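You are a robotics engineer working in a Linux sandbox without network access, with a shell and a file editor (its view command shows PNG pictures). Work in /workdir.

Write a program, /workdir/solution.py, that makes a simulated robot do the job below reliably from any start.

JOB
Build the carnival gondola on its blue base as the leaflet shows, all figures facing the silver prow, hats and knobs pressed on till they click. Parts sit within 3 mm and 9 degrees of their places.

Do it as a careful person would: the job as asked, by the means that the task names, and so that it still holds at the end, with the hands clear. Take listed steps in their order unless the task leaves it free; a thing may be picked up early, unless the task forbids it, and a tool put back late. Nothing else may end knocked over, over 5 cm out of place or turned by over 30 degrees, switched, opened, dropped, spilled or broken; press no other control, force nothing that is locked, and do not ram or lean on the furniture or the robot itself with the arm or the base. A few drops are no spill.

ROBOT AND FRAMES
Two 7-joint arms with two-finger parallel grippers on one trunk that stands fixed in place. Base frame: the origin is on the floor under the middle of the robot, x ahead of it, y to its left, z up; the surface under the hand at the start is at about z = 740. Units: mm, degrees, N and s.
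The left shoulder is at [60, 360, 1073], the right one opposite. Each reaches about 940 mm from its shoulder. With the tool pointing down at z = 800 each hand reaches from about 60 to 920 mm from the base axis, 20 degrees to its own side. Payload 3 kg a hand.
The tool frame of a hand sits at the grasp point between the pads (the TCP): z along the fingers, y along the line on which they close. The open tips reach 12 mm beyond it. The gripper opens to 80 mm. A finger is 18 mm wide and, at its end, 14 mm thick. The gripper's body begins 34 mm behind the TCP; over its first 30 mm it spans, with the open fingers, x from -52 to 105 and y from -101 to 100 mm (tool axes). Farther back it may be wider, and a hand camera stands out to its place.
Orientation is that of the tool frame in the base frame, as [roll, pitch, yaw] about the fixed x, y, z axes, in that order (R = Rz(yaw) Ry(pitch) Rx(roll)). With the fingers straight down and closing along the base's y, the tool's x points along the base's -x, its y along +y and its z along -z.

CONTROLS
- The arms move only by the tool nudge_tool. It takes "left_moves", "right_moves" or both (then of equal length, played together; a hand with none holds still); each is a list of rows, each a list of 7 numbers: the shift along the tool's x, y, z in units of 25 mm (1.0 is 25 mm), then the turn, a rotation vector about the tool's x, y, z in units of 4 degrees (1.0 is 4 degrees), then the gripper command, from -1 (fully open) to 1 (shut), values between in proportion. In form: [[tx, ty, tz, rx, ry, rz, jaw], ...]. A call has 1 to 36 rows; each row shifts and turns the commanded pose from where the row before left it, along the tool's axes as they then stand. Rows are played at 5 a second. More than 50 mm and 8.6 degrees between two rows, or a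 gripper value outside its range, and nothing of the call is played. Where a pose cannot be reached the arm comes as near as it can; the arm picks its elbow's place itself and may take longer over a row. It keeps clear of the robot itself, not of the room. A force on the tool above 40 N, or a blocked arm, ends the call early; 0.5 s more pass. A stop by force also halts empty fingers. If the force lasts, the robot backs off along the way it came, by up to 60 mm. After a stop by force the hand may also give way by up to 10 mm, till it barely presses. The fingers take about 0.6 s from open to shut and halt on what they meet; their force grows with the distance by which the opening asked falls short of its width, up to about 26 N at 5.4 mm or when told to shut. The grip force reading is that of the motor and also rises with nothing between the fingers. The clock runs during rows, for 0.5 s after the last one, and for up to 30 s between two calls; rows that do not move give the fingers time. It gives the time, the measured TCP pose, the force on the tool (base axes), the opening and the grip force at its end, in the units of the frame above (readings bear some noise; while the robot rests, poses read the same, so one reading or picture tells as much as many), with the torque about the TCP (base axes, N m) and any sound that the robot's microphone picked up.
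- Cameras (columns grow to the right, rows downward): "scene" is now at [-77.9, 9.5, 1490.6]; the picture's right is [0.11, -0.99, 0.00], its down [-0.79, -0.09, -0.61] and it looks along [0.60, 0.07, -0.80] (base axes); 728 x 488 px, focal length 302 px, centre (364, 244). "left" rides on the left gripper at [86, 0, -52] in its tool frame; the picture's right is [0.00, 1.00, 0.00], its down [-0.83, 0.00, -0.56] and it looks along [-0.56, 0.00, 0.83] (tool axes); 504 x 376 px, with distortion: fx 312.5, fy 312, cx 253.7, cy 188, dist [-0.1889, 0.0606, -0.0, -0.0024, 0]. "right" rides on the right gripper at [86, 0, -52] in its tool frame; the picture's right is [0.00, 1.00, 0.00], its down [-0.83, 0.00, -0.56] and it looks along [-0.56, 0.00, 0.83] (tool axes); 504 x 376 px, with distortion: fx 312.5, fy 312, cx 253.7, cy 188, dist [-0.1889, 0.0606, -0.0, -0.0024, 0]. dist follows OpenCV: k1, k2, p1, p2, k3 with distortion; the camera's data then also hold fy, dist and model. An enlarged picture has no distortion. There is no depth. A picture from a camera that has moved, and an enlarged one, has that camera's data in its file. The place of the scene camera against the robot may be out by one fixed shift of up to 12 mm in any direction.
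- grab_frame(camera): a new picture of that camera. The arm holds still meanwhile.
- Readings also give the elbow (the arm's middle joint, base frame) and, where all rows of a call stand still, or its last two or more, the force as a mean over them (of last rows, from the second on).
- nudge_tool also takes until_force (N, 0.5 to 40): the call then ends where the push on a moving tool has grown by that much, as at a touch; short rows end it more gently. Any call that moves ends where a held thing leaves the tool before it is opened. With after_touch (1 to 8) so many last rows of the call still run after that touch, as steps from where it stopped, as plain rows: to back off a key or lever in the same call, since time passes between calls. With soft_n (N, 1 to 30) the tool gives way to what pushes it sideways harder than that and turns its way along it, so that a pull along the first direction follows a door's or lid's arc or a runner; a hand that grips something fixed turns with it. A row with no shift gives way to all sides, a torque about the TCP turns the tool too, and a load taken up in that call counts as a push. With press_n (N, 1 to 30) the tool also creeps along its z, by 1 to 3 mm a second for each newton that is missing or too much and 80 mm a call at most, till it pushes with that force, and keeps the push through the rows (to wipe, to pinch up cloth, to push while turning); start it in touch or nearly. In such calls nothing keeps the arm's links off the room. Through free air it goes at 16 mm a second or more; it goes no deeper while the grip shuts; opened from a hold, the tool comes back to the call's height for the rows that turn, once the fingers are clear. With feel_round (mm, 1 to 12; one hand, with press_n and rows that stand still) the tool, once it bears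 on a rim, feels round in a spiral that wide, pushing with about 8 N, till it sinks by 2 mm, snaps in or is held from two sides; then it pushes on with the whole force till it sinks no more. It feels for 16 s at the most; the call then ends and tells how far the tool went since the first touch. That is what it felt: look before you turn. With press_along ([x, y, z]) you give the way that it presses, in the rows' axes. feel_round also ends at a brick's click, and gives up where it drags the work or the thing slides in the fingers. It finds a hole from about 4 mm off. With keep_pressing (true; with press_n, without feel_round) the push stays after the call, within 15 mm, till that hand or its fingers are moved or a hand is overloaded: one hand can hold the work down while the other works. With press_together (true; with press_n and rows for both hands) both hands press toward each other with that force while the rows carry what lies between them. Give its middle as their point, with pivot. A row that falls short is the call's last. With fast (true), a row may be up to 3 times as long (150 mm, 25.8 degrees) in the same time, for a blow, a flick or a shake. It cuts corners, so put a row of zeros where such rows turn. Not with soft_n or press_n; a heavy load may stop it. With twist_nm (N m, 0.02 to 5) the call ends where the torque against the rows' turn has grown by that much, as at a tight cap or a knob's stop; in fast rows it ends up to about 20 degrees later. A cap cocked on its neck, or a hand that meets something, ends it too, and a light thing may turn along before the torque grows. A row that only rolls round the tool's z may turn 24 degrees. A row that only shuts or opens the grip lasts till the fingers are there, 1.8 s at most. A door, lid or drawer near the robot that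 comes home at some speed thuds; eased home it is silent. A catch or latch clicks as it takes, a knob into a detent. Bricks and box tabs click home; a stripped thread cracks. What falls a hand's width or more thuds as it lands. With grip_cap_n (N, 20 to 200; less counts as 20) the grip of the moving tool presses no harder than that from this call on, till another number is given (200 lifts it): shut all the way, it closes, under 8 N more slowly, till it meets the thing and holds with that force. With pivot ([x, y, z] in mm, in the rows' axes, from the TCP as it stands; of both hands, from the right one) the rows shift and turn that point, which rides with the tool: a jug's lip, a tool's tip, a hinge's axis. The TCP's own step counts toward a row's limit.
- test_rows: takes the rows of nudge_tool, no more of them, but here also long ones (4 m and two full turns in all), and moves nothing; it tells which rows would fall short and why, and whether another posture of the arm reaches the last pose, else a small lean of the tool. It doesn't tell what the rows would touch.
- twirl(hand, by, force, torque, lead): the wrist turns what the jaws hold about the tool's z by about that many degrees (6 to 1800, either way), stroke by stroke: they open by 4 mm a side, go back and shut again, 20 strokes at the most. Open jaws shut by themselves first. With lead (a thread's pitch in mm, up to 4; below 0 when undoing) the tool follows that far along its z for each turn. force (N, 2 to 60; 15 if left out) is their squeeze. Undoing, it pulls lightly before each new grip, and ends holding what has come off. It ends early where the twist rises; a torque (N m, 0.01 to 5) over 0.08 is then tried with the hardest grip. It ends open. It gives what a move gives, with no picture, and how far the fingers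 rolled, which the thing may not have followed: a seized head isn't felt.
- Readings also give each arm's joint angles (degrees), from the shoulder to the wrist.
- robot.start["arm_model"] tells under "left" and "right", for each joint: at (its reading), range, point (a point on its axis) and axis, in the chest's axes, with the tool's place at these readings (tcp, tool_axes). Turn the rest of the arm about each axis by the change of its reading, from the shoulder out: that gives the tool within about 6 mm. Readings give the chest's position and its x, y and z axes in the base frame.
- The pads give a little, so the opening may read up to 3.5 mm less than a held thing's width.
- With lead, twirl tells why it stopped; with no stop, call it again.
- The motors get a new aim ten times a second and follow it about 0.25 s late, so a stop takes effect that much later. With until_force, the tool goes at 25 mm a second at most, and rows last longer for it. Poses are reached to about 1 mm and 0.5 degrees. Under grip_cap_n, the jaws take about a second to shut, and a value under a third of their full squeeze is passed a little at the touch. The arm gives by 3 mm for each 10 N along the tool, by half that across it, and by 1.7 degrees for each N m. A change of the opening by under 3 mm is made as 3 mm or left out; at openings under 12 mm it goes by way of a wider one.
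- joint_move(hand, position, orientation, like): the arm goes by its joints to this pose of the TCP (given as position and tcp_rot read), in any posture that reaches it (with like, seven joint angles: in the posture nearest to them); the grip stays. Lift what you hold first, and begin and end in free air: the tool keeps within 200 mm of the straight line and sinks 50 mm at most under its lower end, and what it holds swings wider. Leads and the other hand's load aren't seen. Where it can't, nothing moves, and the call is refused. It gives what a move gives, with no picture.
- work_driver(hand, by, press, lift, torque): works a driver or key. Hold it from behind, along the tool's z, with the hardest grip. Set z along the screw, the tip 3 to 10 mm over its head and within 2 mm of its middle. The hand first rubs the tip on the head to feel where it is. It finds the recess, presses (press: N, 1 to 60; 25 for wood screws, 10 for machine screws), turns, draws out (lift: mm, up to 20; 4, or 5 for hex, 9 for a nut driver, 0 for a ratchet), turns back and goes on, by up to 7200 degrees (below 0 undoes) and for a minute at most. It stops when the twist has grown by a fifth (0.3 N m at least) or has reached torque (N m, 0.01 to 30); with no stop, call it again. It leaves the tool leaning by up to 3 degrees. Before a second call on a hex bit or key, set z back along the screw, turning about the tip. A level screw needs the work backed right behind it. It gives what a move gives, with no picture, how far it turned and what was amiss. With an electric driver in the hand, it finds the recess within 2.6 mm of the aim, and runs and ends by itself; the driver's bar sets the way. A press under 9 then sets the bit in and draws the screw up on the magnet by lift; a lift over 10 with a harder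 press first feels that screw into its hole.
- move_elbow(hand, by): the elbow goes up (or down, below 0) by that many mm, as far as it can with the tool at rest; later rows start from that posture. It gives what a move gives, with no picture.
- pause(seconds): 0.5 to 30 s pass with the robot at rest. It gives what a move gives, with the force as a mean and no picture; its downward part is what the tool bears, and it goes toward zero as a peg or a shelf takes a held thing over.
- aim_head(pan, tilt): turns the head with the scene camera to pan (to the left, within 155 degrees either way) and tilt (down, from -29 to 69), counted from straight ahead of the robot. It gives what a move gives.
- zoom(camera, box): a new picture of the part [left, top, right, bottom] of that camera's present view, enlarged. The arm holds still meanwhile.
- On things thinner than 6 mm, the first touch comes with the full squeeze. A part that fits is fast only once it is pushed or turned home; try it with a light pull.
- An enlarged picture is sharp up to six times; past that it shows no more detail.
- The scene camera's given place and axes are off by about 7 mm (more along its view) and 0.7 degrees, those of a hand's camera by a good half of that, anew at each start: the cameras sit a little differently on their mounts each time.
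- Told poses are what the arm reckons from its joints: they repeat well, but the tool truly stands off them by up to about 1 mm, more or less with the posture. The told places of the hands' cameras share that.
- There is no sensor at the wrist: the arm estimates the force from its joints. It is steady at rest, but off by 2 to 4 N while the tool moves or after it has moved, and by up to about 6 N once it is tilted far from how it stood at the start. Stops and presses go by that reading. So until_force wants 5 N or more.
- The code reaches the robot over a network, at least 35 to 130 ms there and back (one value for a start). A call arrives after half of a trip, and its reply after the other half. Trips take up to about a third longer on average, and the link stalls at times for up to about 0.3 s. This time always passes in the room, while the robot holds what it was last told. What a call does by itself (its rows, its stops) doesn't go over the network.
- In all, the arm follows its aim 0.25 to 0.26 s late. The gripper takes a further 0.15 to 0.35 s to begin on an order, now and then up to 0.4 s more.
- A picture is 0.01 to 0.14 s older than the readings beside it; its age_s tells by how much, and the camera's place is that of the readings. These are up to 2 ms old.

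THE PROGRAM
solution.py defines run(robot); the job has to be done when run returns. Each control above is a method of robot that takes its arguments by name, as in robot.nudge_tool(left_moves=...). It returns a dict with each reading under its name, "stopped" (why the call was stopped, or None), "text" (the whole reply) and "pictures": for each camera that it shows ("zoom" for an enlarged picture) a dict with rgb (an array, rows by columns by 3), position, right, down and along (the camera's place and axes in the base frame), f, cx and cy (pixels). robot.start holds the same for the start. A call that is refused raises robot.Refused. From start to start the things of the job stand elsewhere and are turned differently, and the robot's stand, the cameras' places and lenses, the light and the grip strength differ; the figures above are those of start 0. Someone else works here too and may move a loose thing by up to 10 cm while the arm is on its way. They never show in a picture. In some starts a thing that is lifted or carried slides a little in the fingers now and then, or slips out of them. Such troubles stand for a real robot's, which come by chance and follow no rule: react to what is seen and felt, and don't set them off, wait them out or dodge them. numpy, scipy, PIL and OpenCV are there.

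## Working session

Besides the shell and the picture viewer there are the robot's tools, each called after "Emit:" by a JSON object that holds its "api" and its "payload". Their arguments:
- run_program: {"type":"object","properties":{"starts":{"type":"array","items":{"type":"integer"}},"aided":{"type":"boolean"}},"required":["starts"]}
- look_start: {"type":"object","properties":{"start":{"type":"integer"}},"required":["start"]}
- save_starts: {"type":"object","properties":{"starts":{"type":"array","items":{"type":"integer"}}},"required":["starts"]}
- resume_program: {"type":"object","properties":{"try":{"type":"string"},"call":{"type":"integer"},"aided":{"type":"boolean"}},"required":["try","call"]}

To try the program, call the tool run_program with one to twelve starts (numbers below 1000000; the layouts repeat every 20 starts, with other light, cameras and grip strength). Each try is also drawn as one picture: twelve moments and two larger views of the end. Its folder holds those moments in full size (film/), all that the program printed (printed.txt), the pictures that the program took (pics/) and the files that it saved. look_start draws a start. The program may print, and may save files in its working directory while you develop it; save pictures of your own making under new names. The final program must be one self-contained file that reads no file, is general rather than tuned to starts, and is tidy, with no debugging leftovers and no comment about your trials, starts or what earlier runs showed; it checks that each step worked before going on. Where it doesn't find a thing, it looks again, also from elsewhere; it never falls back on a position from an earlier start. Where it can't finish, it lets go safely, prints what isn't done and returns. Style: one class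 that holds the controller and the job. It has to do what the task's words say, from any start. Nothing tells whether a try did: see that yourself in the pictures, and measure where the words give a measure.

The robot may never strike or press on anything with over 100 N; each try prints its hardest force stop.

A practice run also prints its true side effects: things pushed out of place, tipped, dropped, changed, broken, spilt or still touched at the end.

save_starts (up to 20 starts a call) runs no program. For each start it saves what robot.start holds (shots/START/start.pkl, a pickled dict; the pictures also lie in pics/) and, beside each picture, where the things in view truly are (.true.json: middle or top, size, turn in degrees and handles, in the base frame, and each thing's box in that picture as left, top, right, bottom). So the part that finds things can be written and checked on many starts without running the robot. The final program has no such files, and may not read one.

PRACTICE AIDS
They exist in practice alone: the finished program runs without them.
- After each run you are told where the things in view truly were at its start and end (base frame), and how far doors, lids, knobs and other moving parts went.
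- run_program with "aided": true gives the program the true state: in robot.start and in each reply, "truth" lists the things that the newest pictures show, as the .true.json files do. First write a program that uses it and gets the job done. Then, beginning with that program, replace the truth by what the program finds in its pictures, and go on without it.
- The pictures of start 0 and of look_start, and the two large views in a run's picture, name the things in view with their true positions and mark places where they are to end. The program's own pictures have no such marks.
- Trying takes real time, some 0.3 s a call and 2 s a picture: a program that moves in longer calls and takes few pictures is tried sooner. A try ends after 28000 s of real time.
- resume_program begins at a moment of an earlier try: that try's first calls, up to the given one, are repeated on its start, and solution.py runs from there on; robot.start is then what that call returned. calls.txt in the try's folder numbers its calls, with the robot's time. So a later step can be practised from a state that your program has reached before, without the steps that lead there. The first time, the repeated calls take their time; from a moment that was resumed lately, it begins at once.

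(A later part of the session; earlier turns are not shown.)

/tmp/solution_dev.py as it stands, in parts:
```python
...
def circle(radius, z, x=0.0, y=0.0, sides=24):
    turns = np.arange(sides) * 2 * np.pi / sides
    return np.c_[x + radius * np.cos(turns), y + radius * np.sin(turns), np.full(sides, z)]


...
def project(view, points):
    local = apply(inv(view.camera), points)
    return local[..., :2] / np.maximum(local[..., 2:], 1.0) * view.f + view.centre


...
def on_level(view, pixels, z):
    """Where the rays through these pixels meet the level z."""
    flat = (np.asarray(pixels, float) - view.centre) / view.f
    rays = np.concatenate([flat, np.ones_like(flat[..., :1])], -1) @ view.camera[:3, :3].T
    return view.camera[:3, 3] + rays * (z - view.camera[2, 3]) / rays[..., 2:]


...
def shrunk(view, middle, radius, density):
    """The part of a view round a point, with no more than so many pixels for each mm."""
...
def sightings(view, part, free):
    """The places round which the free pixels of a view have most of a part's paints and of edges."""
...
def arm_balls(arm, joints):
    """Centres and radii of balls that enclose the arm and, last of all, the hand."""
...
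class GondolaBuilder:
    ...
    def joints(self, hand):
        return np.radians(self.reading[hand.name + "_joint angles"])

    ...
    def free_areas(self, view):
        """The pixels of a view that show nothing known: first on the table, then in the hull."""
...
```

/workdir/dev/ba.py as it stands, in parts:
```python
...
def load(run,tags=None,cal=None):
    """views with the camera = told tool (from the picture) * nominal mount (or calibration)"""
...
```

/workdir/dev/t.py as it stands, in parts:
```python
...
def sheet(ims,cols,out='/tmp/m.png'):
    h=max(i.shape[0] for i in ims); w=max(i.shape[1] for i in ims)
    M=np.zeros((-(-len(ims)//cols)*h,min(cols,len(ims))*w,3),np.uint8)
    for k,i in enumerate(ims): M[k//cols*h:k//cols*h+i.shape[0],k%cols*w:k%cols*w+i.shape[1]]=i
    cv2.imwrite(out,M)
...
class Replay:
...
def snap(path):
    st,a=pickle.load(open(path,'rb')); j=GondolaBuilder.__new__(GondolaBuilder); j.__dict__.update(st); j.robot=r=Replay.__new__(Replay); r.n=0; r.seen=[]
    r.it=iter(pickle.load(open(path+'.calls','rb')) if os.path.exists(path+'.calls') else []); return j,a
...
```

```bash
cd /workdir && export OMP_NUM_THREADS=1 && cat > /tmp/a.py <<'E'
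exec(open('/workdir/dev/t.py').read())
for run,ids in (('017_start43',(262,264,265,266,268)),('017_start52',(378,379,380,388)),('017_start55',(529,530,531,539))):
    f=open('/workdir/runs/%s/rec.pkl'%run,'rb')
    j=GondolaBuilder(Replay(run)); L,R=j.hands
    for i in range(max(ids)+1):
        n,k,o=pickle.load(f)
        if i in ids:
            if isinstance(o,str): print(i,'REF',np.array(k['position']),np.array(k['like']).round()); continue
            if n=='zoom': continue
            j.reading=o
            a,ra=arm_balls(L.arm,j.joints(L)[None]); b,rb=arm_balls(R.arm,j.joints(R)[None])
            g=np.linalg.norm(a[0][:,None]-b[0],axis=2)-ra[:,None]-rb
            print(i,n,o['left_position'],np.round(o['left_joint angles']),o['right_position'],np.round(o['right_joint angles']),o['right_elbow'],g.min().round(),np.unravel_index(g.argmin(),g.shape))
            if i==ids[-1]: print(np.c_[a[0],b[0],ra][:11].round())
E
python /tmp/a.py
```

```text
262 nudge_tool [352.8, -64.1, 812.4] [  43.   23.    9.  131.   39.   32. -125.] [239.8, -659.4, 1078.2] [-59. -36.   0. 152.  -0.  64. -59.] [-1.9, -257.1, 1376.9] 235.0 (np.int64(8), np.int64(0))
264 joint_move [348.4, -177.5, 857.2] [ 67.  33.  -2. 103. -17.  57. -85.] [239.7, -659.5, 1078.3] [-59. -36.   0. 152.  -0.  64. -59.] [-1.9, -257.1, 1376.9] 84.0 (np.int64(8), np.int64(0))
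265 REF [ 342.59 -290.24  856.78] [ 87.  47. -10.  93. -77.  61. -45.]
266 nudge_tool [346.6, -211.0, 856.2] [ 76.  35.  -7. 102. -34.  53. -74.] [239.6, -659.5, 1078.3] [-59. -36.   0. 152.  -0.  64. -59.] [-1.9, -257.1, 1376.9] 36.0 (np.int64(9), np.int64(0))
268 nudge_tool [317.5, -101.9, 869.5] [ 67.  31.  -4. 104.  -6.  77. -67.] [239.8, -659.5, 1078.2] [-59. -36.   0. 152.  -0.  64. -59.] [-1.9, -257.1, 1376.9] 95.0 (np.int64(8), np.int64(0))
[[  60.  360. 1073.   60. -360. 1073.  100.]
 [  92.  286. 1209.   12. -280. 1200.   80.]
 [ 124.  211. 1345.  -37. -200. 1328.   90.]
 [ 157.  148. 1302.   -2. -257. 1377.  105.]
 [ 219.   24. 1281.   69. -375. 1402.   70.]
 [ 235.  -38. 1216.  124. -437. 1363.   75.]
 [ 220. -113. 1147.  208. -481. 1324.   65.]
 [ 310. -145. 1091.  194. -584. 1285.   60.]
 [ 241. -173. 1083.  259. -545. 1285.   65.]
 [ 347. -235. 1080.  240. -659. 1328.   58.]
 [ 341. -205. 1034.  240. -659. 1273.   60.]]
379 REF [ 150.49 -285.64  898.88] [ 83.  29.  -0. 105.  -3.  44.  55.]
380 nudge_tool [223.5, -254.4, 898.8] [ 75.  26.   0. 111.  -1.  40.   2.] [240.2, -660.0, 1078.8] [-59. -36.  -0. 152.   0.  65. -59.] [-2.0, -258.1, 1377.1] 8.0 (np.int64(12), np.int64(0))
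388 nudge_tool [237.1, -300.4, 899.0] [ 30.  50.  55.  95. -46.  58.   1.] [240.2, -660.0, 1078.7] [-59. -36.  -0. 152.   0.  65. -59.] [-2.0, -258.1, 1377.1] 4.0 (np.int64(12), np.int64(0))
[[  60.  360. 1073.   60. -360. 1073.  100.]
 [ 164.  299. 1175.   12. -280. 1201.   80.]
 [ 268.  238. 1277.  -36. -201. 1328.   90.]
 [ 260.  164. 1241.   -2. -258. 1377.  105.]
 [ 296.   28. 1234.   69. -376. 1402.   70.]
 [ 267.  -46. 1190.  124. -438. 1364.   75.]
 [ 204. -114. 1146.  209. -482. 1325.   65.]
 [ 254. -203. 1102.  195. -585. 1286.   60.]
 [ 180. -190. 1102.  259. -546. 1286.   65.]
 [ 239. -287. 1149.  241. -661. 1329.   58.]
 [ 238. -290. 1094.  241. -660. 1274.   60.]]
530 REF [ 225.21 -301.32  905.45] [76. 32. -0. 98. -2. 47. 33.]
531 nudge_tool [244.7, -299.2, 904.9] [ 34.  46.  50.  95. -42.  56.  42.] [240.3, -660.3, 1079.1] [-59. -36.  -0. 152.  -0.  64. -59.] [-2.0, -257.0, 1377.1] 1.0 (np.int64(12), np.int64(0))
539 nudge_tool [261.9, -331.5, 906.3] [ 24.  84.  88.  82. -85.  86.  38.] [240.4, -660.3, 1079.1] [-59. -36.  -0. 152.  -0.  64. -59.] [-1.9, -258.0, 1377.1] 10.0 (np.int64(12), np.int64(0))
[[  60.  360. 1073.   60. -360. 1073.  100.]
 [ 203.  295. 1091.   12. -280. 1200.   80.]
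 [ 346.  230. 1108.  -36. -200. 1328.   90.]
 [ 312.  155. 1106.   -2. -257. 1377.  105.]
 [ 359.   23. 1113.   69. -376. 1402.   70.]
 [ 319.  -60. 1112.  124. -438. 1364.   75.]
 [ 246. -132. 1109.  209. -481. 1325.   65.]
 [ 283. -237. 1109.  196. -585. 1287.   60.]
 [ 212. -216. 1107.  260. -546. 1286.   65.]
 [ 258. -319. 1156.  241. -660. 1330.   58.]
 [ 259. -322. 1101.  241. -660. 1275.   60.]]
```

```bash
cd /workdir && cp /tmp/solution_dev.py solution.py; sed -n 60,84p runs/017_start52/log.txt | cut -c1-170; echo; sed -n 60,103p runs/017_start55/log.txt | grep -v "size_up" | cut -c1-170; ls runs/017_start52/show runs/017_start55/show | grep comb | tr '\n' ' '
```

```text
   spot comb [0.13 0.29 0.32 0.23 0.25 0.22 0.14 0.21]
   spot comb [0.23 0.14 0.93]
   inspect comb 2 0.46 [ 762.71 -211.78  759.94   16.94  -16.46   31.44]
   inspect comb 3 0.18 [ 747.55 -214.63  752.23   24.69   14.59  103.81]
   spot comb [0.37 0.98]
   inspect comb 2 0.49 [ 629.32 -349.6   791.57  -52.27   69.65   83.11]
   inspect comb 3 0.4 [ 619.66 -296.97  744.99   24.97  -24.04  -87.32]
   spot comb [0.24 0.15 0.49 0.21 0.83]
   inspect comb 2 0.48 [ 299.02 -138.26  757.59  -44.67   68.18   87.01]
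   inspect comb 3 0.62 [288.37 -89.66 723.69 -17.74   9.06 -88.26]
PLAN comb direct right 1.9 30 24 tilts [18, 1] call 304
   pregrasp 0.16 [2.01 0.29 0.13]
Trouble: the comb is not where it was
   inspect comb 2 0.47 [ 300.47  -54.9   754.69   33.93   93.2  -100.07]
   inspect comb 3 0.35 [287.61 -79.43 731.25 -11.44  29.33 -90.47]
   spot comb [0.12 0.16 0.29 0.31 0.23 0.17 0.23 0.13 0.2 ]
   spot comb [0.   0.11 0.07 0.04 0.06 0.19 0.7  0.21]
   inspect comb 2 0.19 [452.32  68.78 713.67 -22.75   0.09 -86.99]
   inspect comb 3 0.18 [461.37  38.55 748.55 -75.   -57.57 -58.81]
   spot comb [0.   0.15 0.08 0.49 0.04 0.2  0.45]
   inspect comb 2 0.48 [ 252.55 -373.34  762.73  -61.49   78.74   79.74]
   REFUSED 379 joint_move it found no way there; nothing moved
   # 380 nudge_tool ['left hand out of reach, approached as far as the arm can: row 6 (row 6: the arm would meet the other arm; short by 5.0 mm and 3.0 degrees)']
Trouble: the arm fell short
   inspect comb 2 0.46 [ 264.09 -380.86  775.87  -59.15   90.42   86.4 ]

   NOT DONE comb 6.60 27.9 t 382.1
   inspect comb 2 0.34 [ 533.35 -124.38  851.69   65.97  -87.19   69.95]
   inspect comb 3 0.28 [ 533.84 -127.24  842.73   56.7   -78.36   74.62]
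   spot comb [0.15 0.26 0.26 0.42 0.51 0.37 0.25]
   inspect comb 2 0.27 [ 511.35 -433.04  765.04 -130.     10.23 -112.27]
   inspect comb 3 0.19 [ 578.48 -431.15  772.4  -121.94   -6.33  126.27]
   spot comb [0.37 0.07 0.13 0.89]
   inspect comb 2 0.43 [576.96  10.81 797.84 103.97  93.76  21.08]
   inspect comb 3 0.36 [577.06   7.03 798.01 104.43  98.    27.41]
   spot comb [0.43 1.04]
   inspect comb 2 0.28 [ 278.85 -119.71  752.77   -3.34    1.07  140.04]
   inspect comb 3 0.43 [ 249.27 -139.51  734.18  -18.2    17.79  -88.74]
   spot comb [0.16 0.18 0.24 0.19 0.22 0.19 0.31 0.36 0.47 0.14]
   inspect comb 2 0.54 [577.41 -44.46 808.21  26.2  -21.13 -87.02]
   inspect comb 3 0.37 [550.83 -25.84 862.4  109.63 114.48  40.7 ]
   spot comb [0.15 0.11 0.14 0.11 0.13 0.69 0.  ]
   inspect comb 2 0.13 [ 239.   -304.83  764.13   69.43   68.08   69.31]
   inspect comb 3 0.11 [ 256.24 -312.51  756.4    70.21   73.76   68.88]
   spot comb [0.24 0.11 0.05 0.93]
   inspect comb 2 0.44 [ 460.79 -118.32  760.73   78.61  -30.64   46.38]
   inspect comb 3 0.32 [ 464.81 -135.59  767.21   42.29   95.05  -98.02]
   spot comb [0.13 0.25 0.77]
   inspect comb 2 0.67 [255.35 -42.09 749.29  28.05  59.62 -91.61]
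   inspect comb 3 0.56 [258.49 -52.01 762.22 -17.04  16.99 -89.07]
   spot comb [0.   0.06 0.75]
   inspect comb 2 0.13 [ 479.83 -120.21  712.85    3.9   -27.48  -91.19]
   inspect comb 3 0.09 [508.87 -97.73 767.55  56.9  -77.4  -65.53]
   spot comb [0.   0.1  0.51 0.87]
   inspect comb 2 0.49 [ 286.69 -218.6   762.33  -67.15   39.57   63.52]
   inspect comb 3 0.31 [ 278.06 -131.1   776.86   86.66   46.32  -34.81]
   spot comb [0.   0.19 0.28 0.29 0.58 0.77]
   inspect comb 2 0.27 [ 598.05  170.19  795.73 -114.38  118.15  -33.26]
   inspect comb 3 0.33 [615.11 173.49 759.49  76.91  47.43 -53.51]
   spot comb [0.   0.37 0.15 0.01 0.02 0.01]
PLAN comb haul left 3.2 52 52 tilts [0, 0] call 471
   pregrasp 0.03 [-0.69 -0.42  0.07]
Trouble: the comb is not where it was
   inspect comb 2 0.51 [ 302.09  -82.89  832.02 -100.95  -80.39    7.03]
   inspect comb 3 0.37 [283.8  -88.64 789.02 -48.76  90.96  92.67]
   spot comb [0.16 0.16 0.25 0.26 0.42 0.51 0.18 0.15]
   inspect comb 2 0.24 [ 509.47 -433.32  772.72    5.09   82.57    5.24]
   inspect comb 3 0.22 [ 574.22 -423.17  754.97  -29.62  -95.28   35.27]
   spot comb [0.   0.   0.09 0.14 0.34 0.71]
   REFUSED 530 joint_move it found no way there; nothing moved
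009_comb.png 010_comb.png 011_comb.png 012_comb.png 013_comb.png 009_comb.png 010_comb.png 011_comb.png 012_comb.png 013_comb.png 
```

```bash
cd /workdir && sed -n 44,60p runs/017_start52/log.txt | cut -c1-170; ls runs/017_start52/film runs/017_start52 | tr '\n' ' '; ls -la runs/017_start5[25]/rec.pkl; cat dev/rp.py; sed -n 1,95p src/3b_search.py
```

```text
   grip 4.0 4 [ 0.39 -0.11 -0.38 -0.14 -0.11  0.07]
   size_up 1.03 [0.79 0.88 0.71 0.78 0.59 0.74 0.75 0.71] moved [ 0.18  0.15 -0.17  0.18 -0.15  0.52] drift [-0.3   0.32 -0.44] rel [ 0.21  0.11 34.13  0.33 -0.03  0.34] 
   size_up 1.01 [0.84 0.88 0.75 0.74 0.56 0.78 0.75 0.73] moved [-0.2  -0.07  0.1   0.01  0.14 -0.55] drift [-1.32  0.59 -1.12] rel [ 0.43 -0.11 21.77  0.08  0.16 -0.67] 
   in 0.17 [-0.18  0.12 -0.17 -0.08  0.15  0.17] [-1.9, 1.7, 6.7]
   size_up 0.97 [0.77 0.84 0.76 0.77 0.54 0.79 0.72 0.75] moved [-0.07  0.25 -0.08  0.88  0.77 -0.29] drift [-1.    0.32 -1.23] rel [ 0.02 -0.18  0.15  0.91  0.89 -0.21] 
   DONE curl 0.80 1.3 t 264.4
PLAN comb direct right 0.03 24 24 tilts [2, 1] call 191
   pregrasp 1.07 [ 0.02 -0.11  0.25]
   grip 3.9 4 [-0.81 -0.27  0.44 -0.16  0.04  0.1 ]
   size_up 0.98 [0.75 0.81 0.66 0.76 0.52 0.65 0.76 0.79] moved [-0.18 -0.15  0.01 -0.34 -0.07  0.04] drift [-1.21 -0.32 -0.49] rel [-0.95  0.88 33.79 -0.37  0.2   0.14] 
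   size_up 1.00 [0.77 0.83 0.7  0.74 0.52 0.65 0.75 0.78] moved [-0.01  0.08  0.19 -0.    0.07 -0.25] drift [-1.01 -0.54 -0.37] rel [-0.49  0.43 21.66  0.16  0.29  0.07] 
   in -0.33 [ 0.62 -0.79  0.37  0.16 -0.29 -0.06] [-2.3, -4.9, 6.8]
   size_up 0.10 [0.14 0.33 0.1  0.1  0.47 0.76 0.69 0.77] moved [-2.12  1.94  5.34  2.49  6.56  1.57] drift [-1.57 -0.83 -1.09] rel [-2.64  0.77  5.8   2.59  6.31  1.09] 
   NOT DONE comb 4.89 6.9 t 308.5
   inspect comb 2 0.5 [ 526.88 -146.83  879.21 -108.21  120.41  -55.14]
   inspect comb 3 0.53 [ 533.85 -114.08  868.07   89.32   55.38  -31.99]
   spot comb [0.13 0.29 0.32 0.23 0.25 0.22 0.14 0.21]
runs/017_start52: calls.txt film film.png log.txt pics printed.txt rec.pkl show solution.py  runs/017_start52/film: 00_0s.png 01_34s.png 02_107s.png 03_162s.png 04_222s.png 05_365s.png 06_525s.png 07_820s.png 08_961s.png 09_1125s.png 10_1382s.png 11_1572s.png -rw-r--r-- 1 agent agent 75946526 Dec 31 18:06 runs/017_start52/rec.pkl
-rw-r--r-- 1 agent agent 87430805 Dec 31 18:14 runs/017_start55/rec.pkl
"""python dev/rp.py RUN names.. : replays a run with its own solution.py; pickles state+arguments of those methods/functions to /tmp/snap/RUN/.
name! = only when it raises; name+ = also keep the pictures taken inside (third entry); part views are dropped unless name*"""
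import os,sys,pickle,copy,shutil
os.environ['OMP_NUM_THREADS']=os.environ['OPENBLAS_NUM_THREADS']='1'
exec(open('/workdir/dev/t.py').read())
run=sys.argv[1]; out='/tmp/snap/'+run; os.makedirs(out,exist_ok=True); os.chdir(out)
G={'__name__':'sol'}; exec(compile(open('/workdir/runs/%s/solution.py'%run).read(),'sol','exec'),G); G['SHOW']=lambda *a:None
r=Replay(run); j=G['GondolaBuilder'](r)
def dump(a,full):
    keep=[(p,p.views) for p in j.parts if hasattr(p,'views')]
    for p,_ in keep:
        if not (full and any(p is x or p is getattr(x,'part',0) for x in a)): p.views=[]
    s=pickle.dumps(({k:v for k,v in j.__dict__.items() if k!='robot' and not callable(v)},a))
    for p,v in keep: p.views=v
    return s
def hook(name,flags,f):
    def g(*a):
        nm=[getattr(getattr(x,'part',x),'name') for x in a if isinstance(getattr(getattr(x,'part',x),'name',0),str)]
        path='%04d_%s_%s.pkl'%(r.n,name,'_'.join(nm[:2]).replace(' ','')); s=dump(a,'*' in flags); k=len(r.seen)
        if '!' not in flags: open(path,'wb').write(s)
        try: return f(*a)
        except Exception: open(path,'wb').write(s); raise
        finally:
            if '+' in flags: pickle.dump(r.seen[k:],open(path+'.calls','wb'))
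    return g
for n in sys.argv[2:]:
    m=n.rstrip('!+*')
    if m in G: G[m]=hook(m,n,G[m])
    else: setattr(j,m,hook(m,n,getattr(j,m)))
so=sys.stdout; sys.stdout=open('log.txt','w')
try: j.build()
except End as e: print(e,file=so)
except Exception as e: print('exc',e,file=so)
# ------------------------------------------------------------------------------------------ search

# The least and the most hue (degrees), saturation and value that each paint shows.
PAINTS = {
    "black": ((-180, 0.00, 0), (180, 0.30, 58)), "white": ((-180, 0.00, 80), (180, 0.22, 255)),
    "gold": ((32, 0.62, 60), (50, 1.00, 255)), "silver": ((-180, 0.00, 70), (180, 0.42, 255)),
    "red": ((-6, 0.55, 35), (10, 1.00, 255)), "bluish": ((-145, 0.30, 35), (-125, 1.00, 255)),
    "pink": ((-26, 0.48, 50), (-10, 0.75, 255)), "purple": ((-105, 0.38, 25), (-70, 0.85, 255)),
    "skin": ((20, 0.22, 90), (38, 0.45, 255)), "hair": ((0, 0.20, 20), (32, 0.55, 68)),
    "straw": ((39, 0.36, 90), (52, 0.58, 255)), "oak": ((28, 0.53, 50), (37, 0.75, 255)),
    "water": ((-164, 0.45, 50), (-148, 0.90, 255)), "reddish": ((-6, 0.25, 35), (10, 1.00, 255)),
}
STRIPES = {"red stripes": "reddish", "blue stripes": "bluish"}


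def paint_map(rgb, paint):
    """How well each pixel goes with a paint, from 0 to 1."""
    if paint in STRIPES:
        return np.maximum(paint_map(rgb, STRIPES[paint]), 0.7 * paint_map(rgb, "white"))
    colours = cv2.cvtColor(rgb.astype(np.float32), cv2.COLOR_RGB2HSV)
    colours[..., 0] = (colours[..., 0] + 180) % 360 - 180
    off = (colours - colours.clip(*np.float32(PAINTS[paint]))) / np.float32([6, 0.09, 18])
    return np.exp(-(off ** 2).sum(-1))


def paints_of(body):
    return sorted(set(body.mesh.paints) & {*PAINTS, *STRIPES})


def paint_spots(view, body, count):
    """Pixels where the view should show the body's paints, and these paints."""
    shape, eye = body.mesh, view.camera[:3, 3]
    faces, spots = shape.skin_faces[:4 * count], shape.skin[:4 * count]
    facing = (shape.normals[faces] * unit(apply(inv(body.pose), eye) - spots)).sum(1) > 0.35
    keep = np.flatnonzero(facing & np.isin(shape.paints[faces], [*PAINTS, *STRIPES]))[:count]
    points = apply(body.pose, spots[keep])
    seen = in_picture(view, project(view, points)) & ~hidden(eye, points, scene_with(view.scene, body), 0.2)
    return project(view, points[seen]), shape.paints[faces[keep[seen]]]


def shrunk(view, middle, radius, density):
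    """The part of a view round a point, with no more than so many pixels for each mm."""
    factor = min(1.0, density / scale_at(view, middle))
    corners = project(view, middle + radius * np.array(list(itertools.product((-1, 1), repeat=3))))
    low = corners.min(0).clip(0, view.size - 12 / factor).clip(0).astype(int)
    high = np.maximum(corners.max(0), low + 12 / factor).astype(int)
    rgb = cv2.resize(view.rgb[low[1]:high[1], low[0]:high[0]], None, fx=factor, fy=factor, interpolation=cv2.INTER_AREA)
    eye = view.camera[:3, 3]
    near = [body for body in view.scene if body.pose is not None and np.linalg.norm(
        np.cross(middle_of(body) - eye, unit(middle - eye))) < body.mesh.radius + radius]
    return make_view(rgb, view.camera, view.f * factor, (view.centre - low + 0.5) * factor - 0.5, near)


def edge_maps(view):
    """How clear an edge there is at or beside each pixel, for eight directions."""
    across, down = cv2.Sobel(view.tones, -1, 1, 0) / 8, cv2.Sobel(view.tones, -1, 0, 1) / 8
    slopes = np.array([np.linalg.norm(across * np.cos(a) + down * np.sin(a), axis=2)
                       for a in np.arange(8, dtype=np.float32) * np.pi / 8])
    strength = np.maximum(slopes - np.roll(slopes, 4, 0) - 0.5 * view.grain, 0)
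    return strength / (strength + 0.04 * (view.tones[..., 0] + 24))


def best(scored):
    return max(scored, key=lambda entry: entry[0])


def grid(step, *reaches):
    """Offsets along the three axes, up to the reaches either way."""
    steps = [step * np.arange(-(reach // step), reach // step + 1) for reach in reaches]
    return np.stack(np.meshgrid(*steps), -1).reshape(-1, 3)


def density_for(body):
    """The pixels for each mm at which a body is searched for."""
    return max(20 / body.mesh.radius, 0.9 if body.mesh.radius < 100 else 0.35)


def seek(views, body, poses, offsets, density):
    """Shifts each pose by the offset with which the body best matches the views. Returns (score, pose), best first."""
    middles = np.array([apply(pose, body.mesh.middle) for pose in poses])
    middle = middles.mean(0)
    radius = body.mesh.radius + np.abs(middles - middle).max() + np.abs(offsets).max()
    paints = paints_of(body)
    scores = np.zeros((len(poses), len(offsets)), np.float32)
    for view in views:
        view = shrunk(view, middle, radius, density)
        layers = np.array([*edge_maps(view), *(paint_map(view.rgb, paint) for paint in paints)], np.float32)
        moves = (project(view, middle + offsets) - project(view, middle)).round().astype(int)
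        border = np.abs(moves).max()
        layers = np.pad(layers, [(0, 0), (border, border), (border, border)])
        strides = [1, layers.shape[2]]
        moves, move_of = np.unique(moves @ strides, return_inverse=True)

        def response(pixels, layer):
            cells = (pixels.round().astype(int) + border) @ strides + layer * layers[0].size
```

```bash
cd /workdir && export OMP_NUM_THREADS=1 OPENBLAS_NUM_THREADS=1 && (timeout 400 python dev/rp.py 017_start52 spot recognise'*' > /dev/null 2>&1 &) ; (timeout 400 python dev/rp.py 017_start55 spot recognise'*' > /dev/null 2>&1 &) ; python - <<'E'
import cv2
ims=[]
for s in (52,55):
    im=cv2.imread(f'/workdir/runs/017_start{s}/film.png'); print(im.shape); h=im.shape[0]; ims.append(im[int(h*.58):])
import numpy as np
m=np.vstack(ims); cv2.imwrite('/tmp/m.png',cv2.resize(m,None,fx=1500/m.shape[1],fy=1500/m.shape[1],interpolation=cv2.INTER_AREA))
E
```

```text
(1000, 1280, 3)
(1000, 1280, 3)
```

View /tmp/m.png

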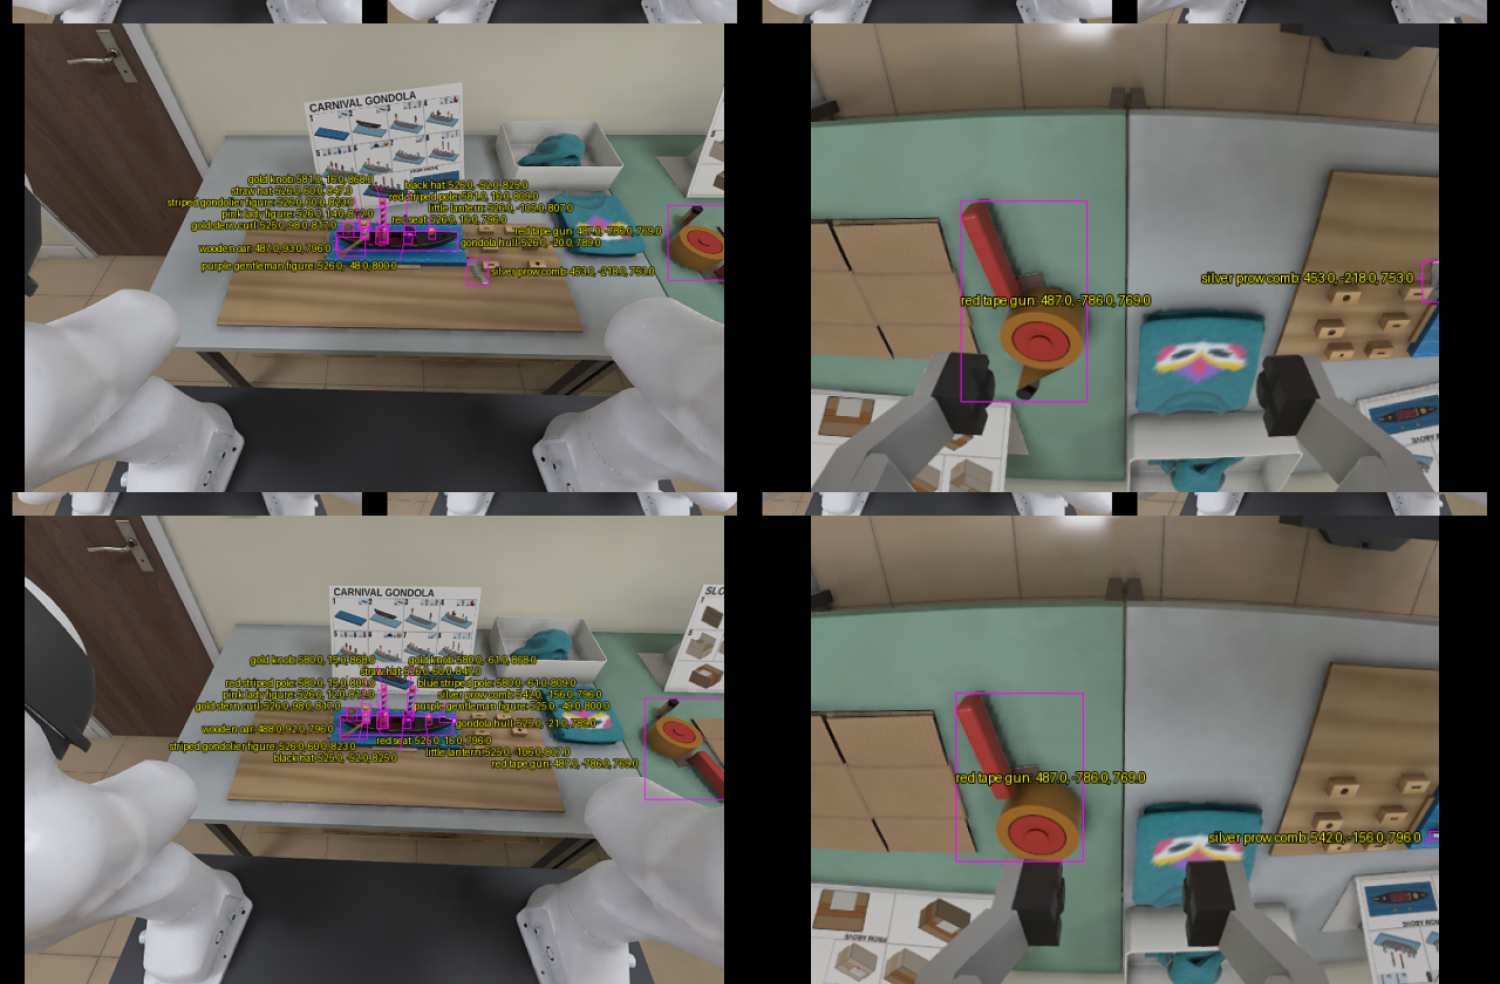

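```bash
cd /workdir && sleep 150; ls /tmp/snap/017_start52 /tmp/snap/017_start55 | tr '\n' ' '; cat dev/ev_sur.py; cat src/3_vision.py | sed -n 1,100p
```

```text
/tmp/snap/017_start52: 0051_spot_.pkl 0063_recognise_hull.pkl 0074_recognise_redpole.pkl 0080_recognise_bluepole.pkl 0084_recognise_oar.pkl 0089_recognise_comb.pkl 0101_recognise_seat.pkl 0104_recognise_curl.pkl 0111_recognise_lady.pkl 0114_recognise_gondolier.pkl 0117_recognise_blackhat.pkl 0117_recognise_gentleman.pkl 0117_recognise_lantern.pkl 0120_recognise_firstknob.pkl 0120_recognise_secondknob.pkl 0120_recognise_strawhat.pkl 0233_recognise_comb.pkl 0236_recognise_comb.pkl 0250_spot_.pkl 0257_spot_.pkl 0265_recognise_comb.pkl 0268_recognise_comb.pkl 0272_spot_.pkl 0279_recognise_comb.pkl 0282_recognise_comb.pkl 0288_spot_.pkl 0300_recognise_comb.pkl log.txt show  /tmp/snap/017_start55: 0049_spot_.pkl 0060_recognise_hull.pkl 0071_recognise_redpole.pkl 0079_recognise_bluepole.pkl 0086_recognise_oar.pkl 0090_recognise_comb.pkl 0096_recognise_seat.pkl 0100_recognise_curl.pkl 0100_recognise_seat.pkl 0109_recognise_lady.pkl 0115_recognise_gentleman.pkl 0115_recognise_gondolier.pkl 0119_recognise_lantern.pkl 0122_recognise_blackhat.pkl 0122_recognise_firstknob.pkl 0122_recognise_secondknob.pkl 0122_recognise_strawhat.pkl 0129_spot_.pkl 0136_recognise_seat.pkl 0245_recognise_comb.pkl 0248_recognise_comb.pkl 0260_spot_.pkl 0267_recognise_comb.pkl 0271_recognise_comb.pkl log.txt show exec(open('/workdir/dev/t.py').read())
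from multiprocessing import Pool
import io,contextlib
cv2.setNumThreads(1)
def one(k):
    D=data(k); j=GondolaBuilder(Replay(RUN(k))); j.set_base(D['base']); j.table=D['base'][2,3]-26.8
    sc=[j.base,j.board,j.leaflet,*j.parts]
    j.picture=lambda *a:mkview(D['leaf'],sc); j.find_leaflet()
    v=mkview(D['survey'],sc); v.eye=j.head; t0=time.time()
    with contextlib.redirect_stdout(io.StringIO()) as s: j.spot(v,j.parts)
    S={l.split('[')[0][8:].strip():max(map(float,l.split('[')[1][:-1].split()),default=0) for l in s.getvalue().strip('\n').split('\n')}
    o=[]
    for p in j.parts:
        T=[t for t in D['truth'] if TN.get(t['name'])==p.name.replace('second','first')]
        o.append((S[p.name],min([np.linalg.norm(middle_of(p)-t['centre']) for t in T],default=0) if p.pose is not None else 999))
    return o
R=np.array(Pool(2).map(one,range(20),1))
for i,p in enumerate(kit()): print('%-11s'%p.name,np.percentile(R[:,i,0],[0,20,50]),{k:round(e) for k,e in enumerate(R[:,i,1]) if e>12})
# ------------------------------------------------------------------------------------------ vision
# A view is a picture with its camera. A body is a mesh with a pose.

TONES = np.array([[1 / 3, 1 / 3, 1 / 3], [1.0, -1.0, 0.0], [0.4, 0.4, -0.8]])  # brightness, redness, yellowness


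def make_view(rgb, camera, f, centre, scene=(), **more):
    """scene lists the bodies that may hide things in this view."""
    tones = cv2.transform(cv2.GaussianBlur(rgb.astype(np.float32), (0, 0), 0.8), TONES)
    grain = np.median(np.linalg.norm(tones[::4, 2:] - tones[::4, :-2], axis=2)) / 2
    return Record(rgb=rgb, tones=tones, grain=grain, camera=camera, f=f, centre=centre, size=np.array(rgb.shape[1::-1]),
                  scene=scene, **more)


def told_camera(picture):
    axes = np.transpose([picture["right"], picture["down"], picture["along"]])
    return frame(Rotation.from_matrix(axes).as_matrix(), picture["position"])


def body_at(body, pose):
    return Record(name=body.name, mesh=body.mesh, pose=pose)


def middle_of(body):
    return apply(body.pose, body.mesh.middle)


def around(body, margin):
    """Points that enclose a body with a margin."""
    return (apply(body.pose, body.mesh.corners)[:, None] + margin * np.r_[np.eye(3), -np.eye(3)]).reshape(-1, 3)


def project(view, points):
    local = apply(inv(view.camera), points)
    return local[..., :2] / np.maximum(local[..., 2:], 1.0) * view.f + view.centre


def in_picture(view, pixels, border=3):
    return np.all((pixels > border) & (pixels < view.size - 1 - border), axis=-1)


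def on_level(view, pixels, z):
    """Where the rays through these pixels meet the level z."""
    flat = (np.asarray(pixels, float) - view.centre) / view.f
    rays = np.concatenate([flat, np.ones_like(flat[..., :1])], -1) @ view.camera[:3, :3].T
    return view.camera[:3, 3] + rays * (z - view.camera[2, 3]) / rays[..., 2:]


def hidden(eye, points, bodies, depth=0.7):
    """Which of the points lie behind one of the bodies, as seen from the eye."""
    covered = np.zeros(len(points), bool)
    if not len(points):
        return covered
    ahead = unit(points.mean(0) - eye)
    across = unit(np.cross(ahead, [0.36, 0.8, 0.48]))
    axes = np.array([across, np.cross(ahead, across), ahead]).T
    local = (points - eye) @ axes
    spots = local[:, :2] / local[:, 2:]
    rays, reach = unit(local), np.linalg.norm(local, axis=1)
    for body in bodies:
        middle = (apply(body.pose, body.mesh.middle) - eye) @ axes
        nearest = rays * np.clip(rays @ middle, 0, reach)[:, None]
        asked = np.flatnonzero(~covered & (np.linalg.norm(nearest - middle, axis=1) < body.mesh.radius))
        if not len(asked):
            continue
        corners = (apply(body.pose, body.mesh.corners) - eye) @ axes
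        nearness = 1 / np.maximum(corners[:, 2], 1.0)
        flat, nearness = (corners[:, :2] * nearness[:, None])[body.mesh.faces], nearness[body.mesh.faces]
        area = cross2(flat[:, 1] - flat[:, 0], flat[:, 2] - flat[:, 0])
        front = (area < -1e-12) & (nearness.max(1) < 1)
        flat, nearness, area = flat[front], nearness[front], area[front]
        low, high, (x, y) = flat.min(1), flat.max(1), spots[asked].T[:, :, None]
        point, face = np.nonzero((x > low[:, 0]) & (x < high[:, 0]) & (y > low[:, 1]) & (y < high[:, 1]))
        point = asked[point]
        spokes = flat[face] - spots[point, None]
        shares = cross2(np.roll(spokes, -1, 1), np.roll(spokes, -2, 1)) / area[face, None]
        before = (shares * nearness[face]).sum(1) * (local[point, 2] - depth) > 1
        covered[point[before & (shares > 1e-4).all(1)]] = True
    return covered


def scene_with(scene, body):
    return [body] + [other for other in scene if other.name != body.name and other.pose is not None]


def outline(view, body, count):
    """Points on the edges of a body that the view should show, their pixels and the edges' normals there."""
    shape, eye = body.mesh, view.camera[:3, 3]
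    sight = unit(apply(inv(body.pose), eye) - shape.corners[shape.faces[:, 0]])
    one, other = ((shape.normals * sight).sum(1) > 0)[shape.sides.T]
    drawn = np.all(shape.paints[shape.sides] != "plain", axis=1)
    ends = apply(body.pose, shape.corners[shape.edges[drawn & ((one != other) | (shape.sharp & one))]])
    spans = ends[:, 1] - ends[:, 0]
    lengths = np.linalg.norm(np.cross(spans, unit(ends.mean(1) - eye)), axis=1) + 1e-9
    pixel = max(np.linalg.norm(middle_of(body) - eye) - shape.radius / 2, 80) / view.f
    marks = np.arange(pixel / 2, lengths.sum(), max(2 * pixel, lengths.sum() / 20000))
    edge = np.searchsorted(np.cumsum(lengths), marks)
    points = ends[edge, 1] - spans[edge] * ((np.cumsum(lengths)[edge] - marks) / lengths[edge])[:, None]
    keep = np.flatnonzero(in_picture(view, project(view, points)))
    keep = keep[np.linspace(0, len(keep) - 1, min(count, len(keep))).astype(int)]
```

```bash
cd /workdir && export OMP_NUM_THREADS=1 OPENBLAS_NUM_THREADS=1 && cat > /tmp/a.py <<'E'
exec(open('/workdir/dev/t.py').read())
ims=[]
for f,tr in (('017_start52/0250_spot_.pkl',(453,-218,753)),('017_start52/0257_spot_.pkl',(453,-218,753)),('017_start55/0260_spot_.pkl',(542,-156,796)),(sorted(glob.glob('/tmp/snap/017_start55/*spot_.pkl'))[3][10:],(542,-156,796))):
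    j,(v,parts)=snap('/tmp/snap/'+f); p=parts[0]
    v=shrunk(v, on_level(v, v.size / 2, j.table), 600, 1.4)
    im=v.rgb[:,:,::-1].copy(); fr=j.free_areas(v); im[~(fr[0]|fr[1])]//=2
    for F in fr:
        for k,pl in enumerate(sightings(v,p,F)): cv2.putText(im,str(k),tuple(project(v,pl).astype(int)),0,1,(0,0,255),2)
    cv2.circle(im,tuple(project(v,np.array(tr,float)).astype(int)),60,(0,255,0),1)
    ims.append(cv2.resize(im,None,fx=450/im.shape[0],fy=450/im.shape[0],interpolation=cv2.INTER_AREA))
r=[np.hstack(ims[:2]),np.hstack(ims[2:])]; sheet(r,1)
E
python /tmp/a.py
```

```text
(no output)
```

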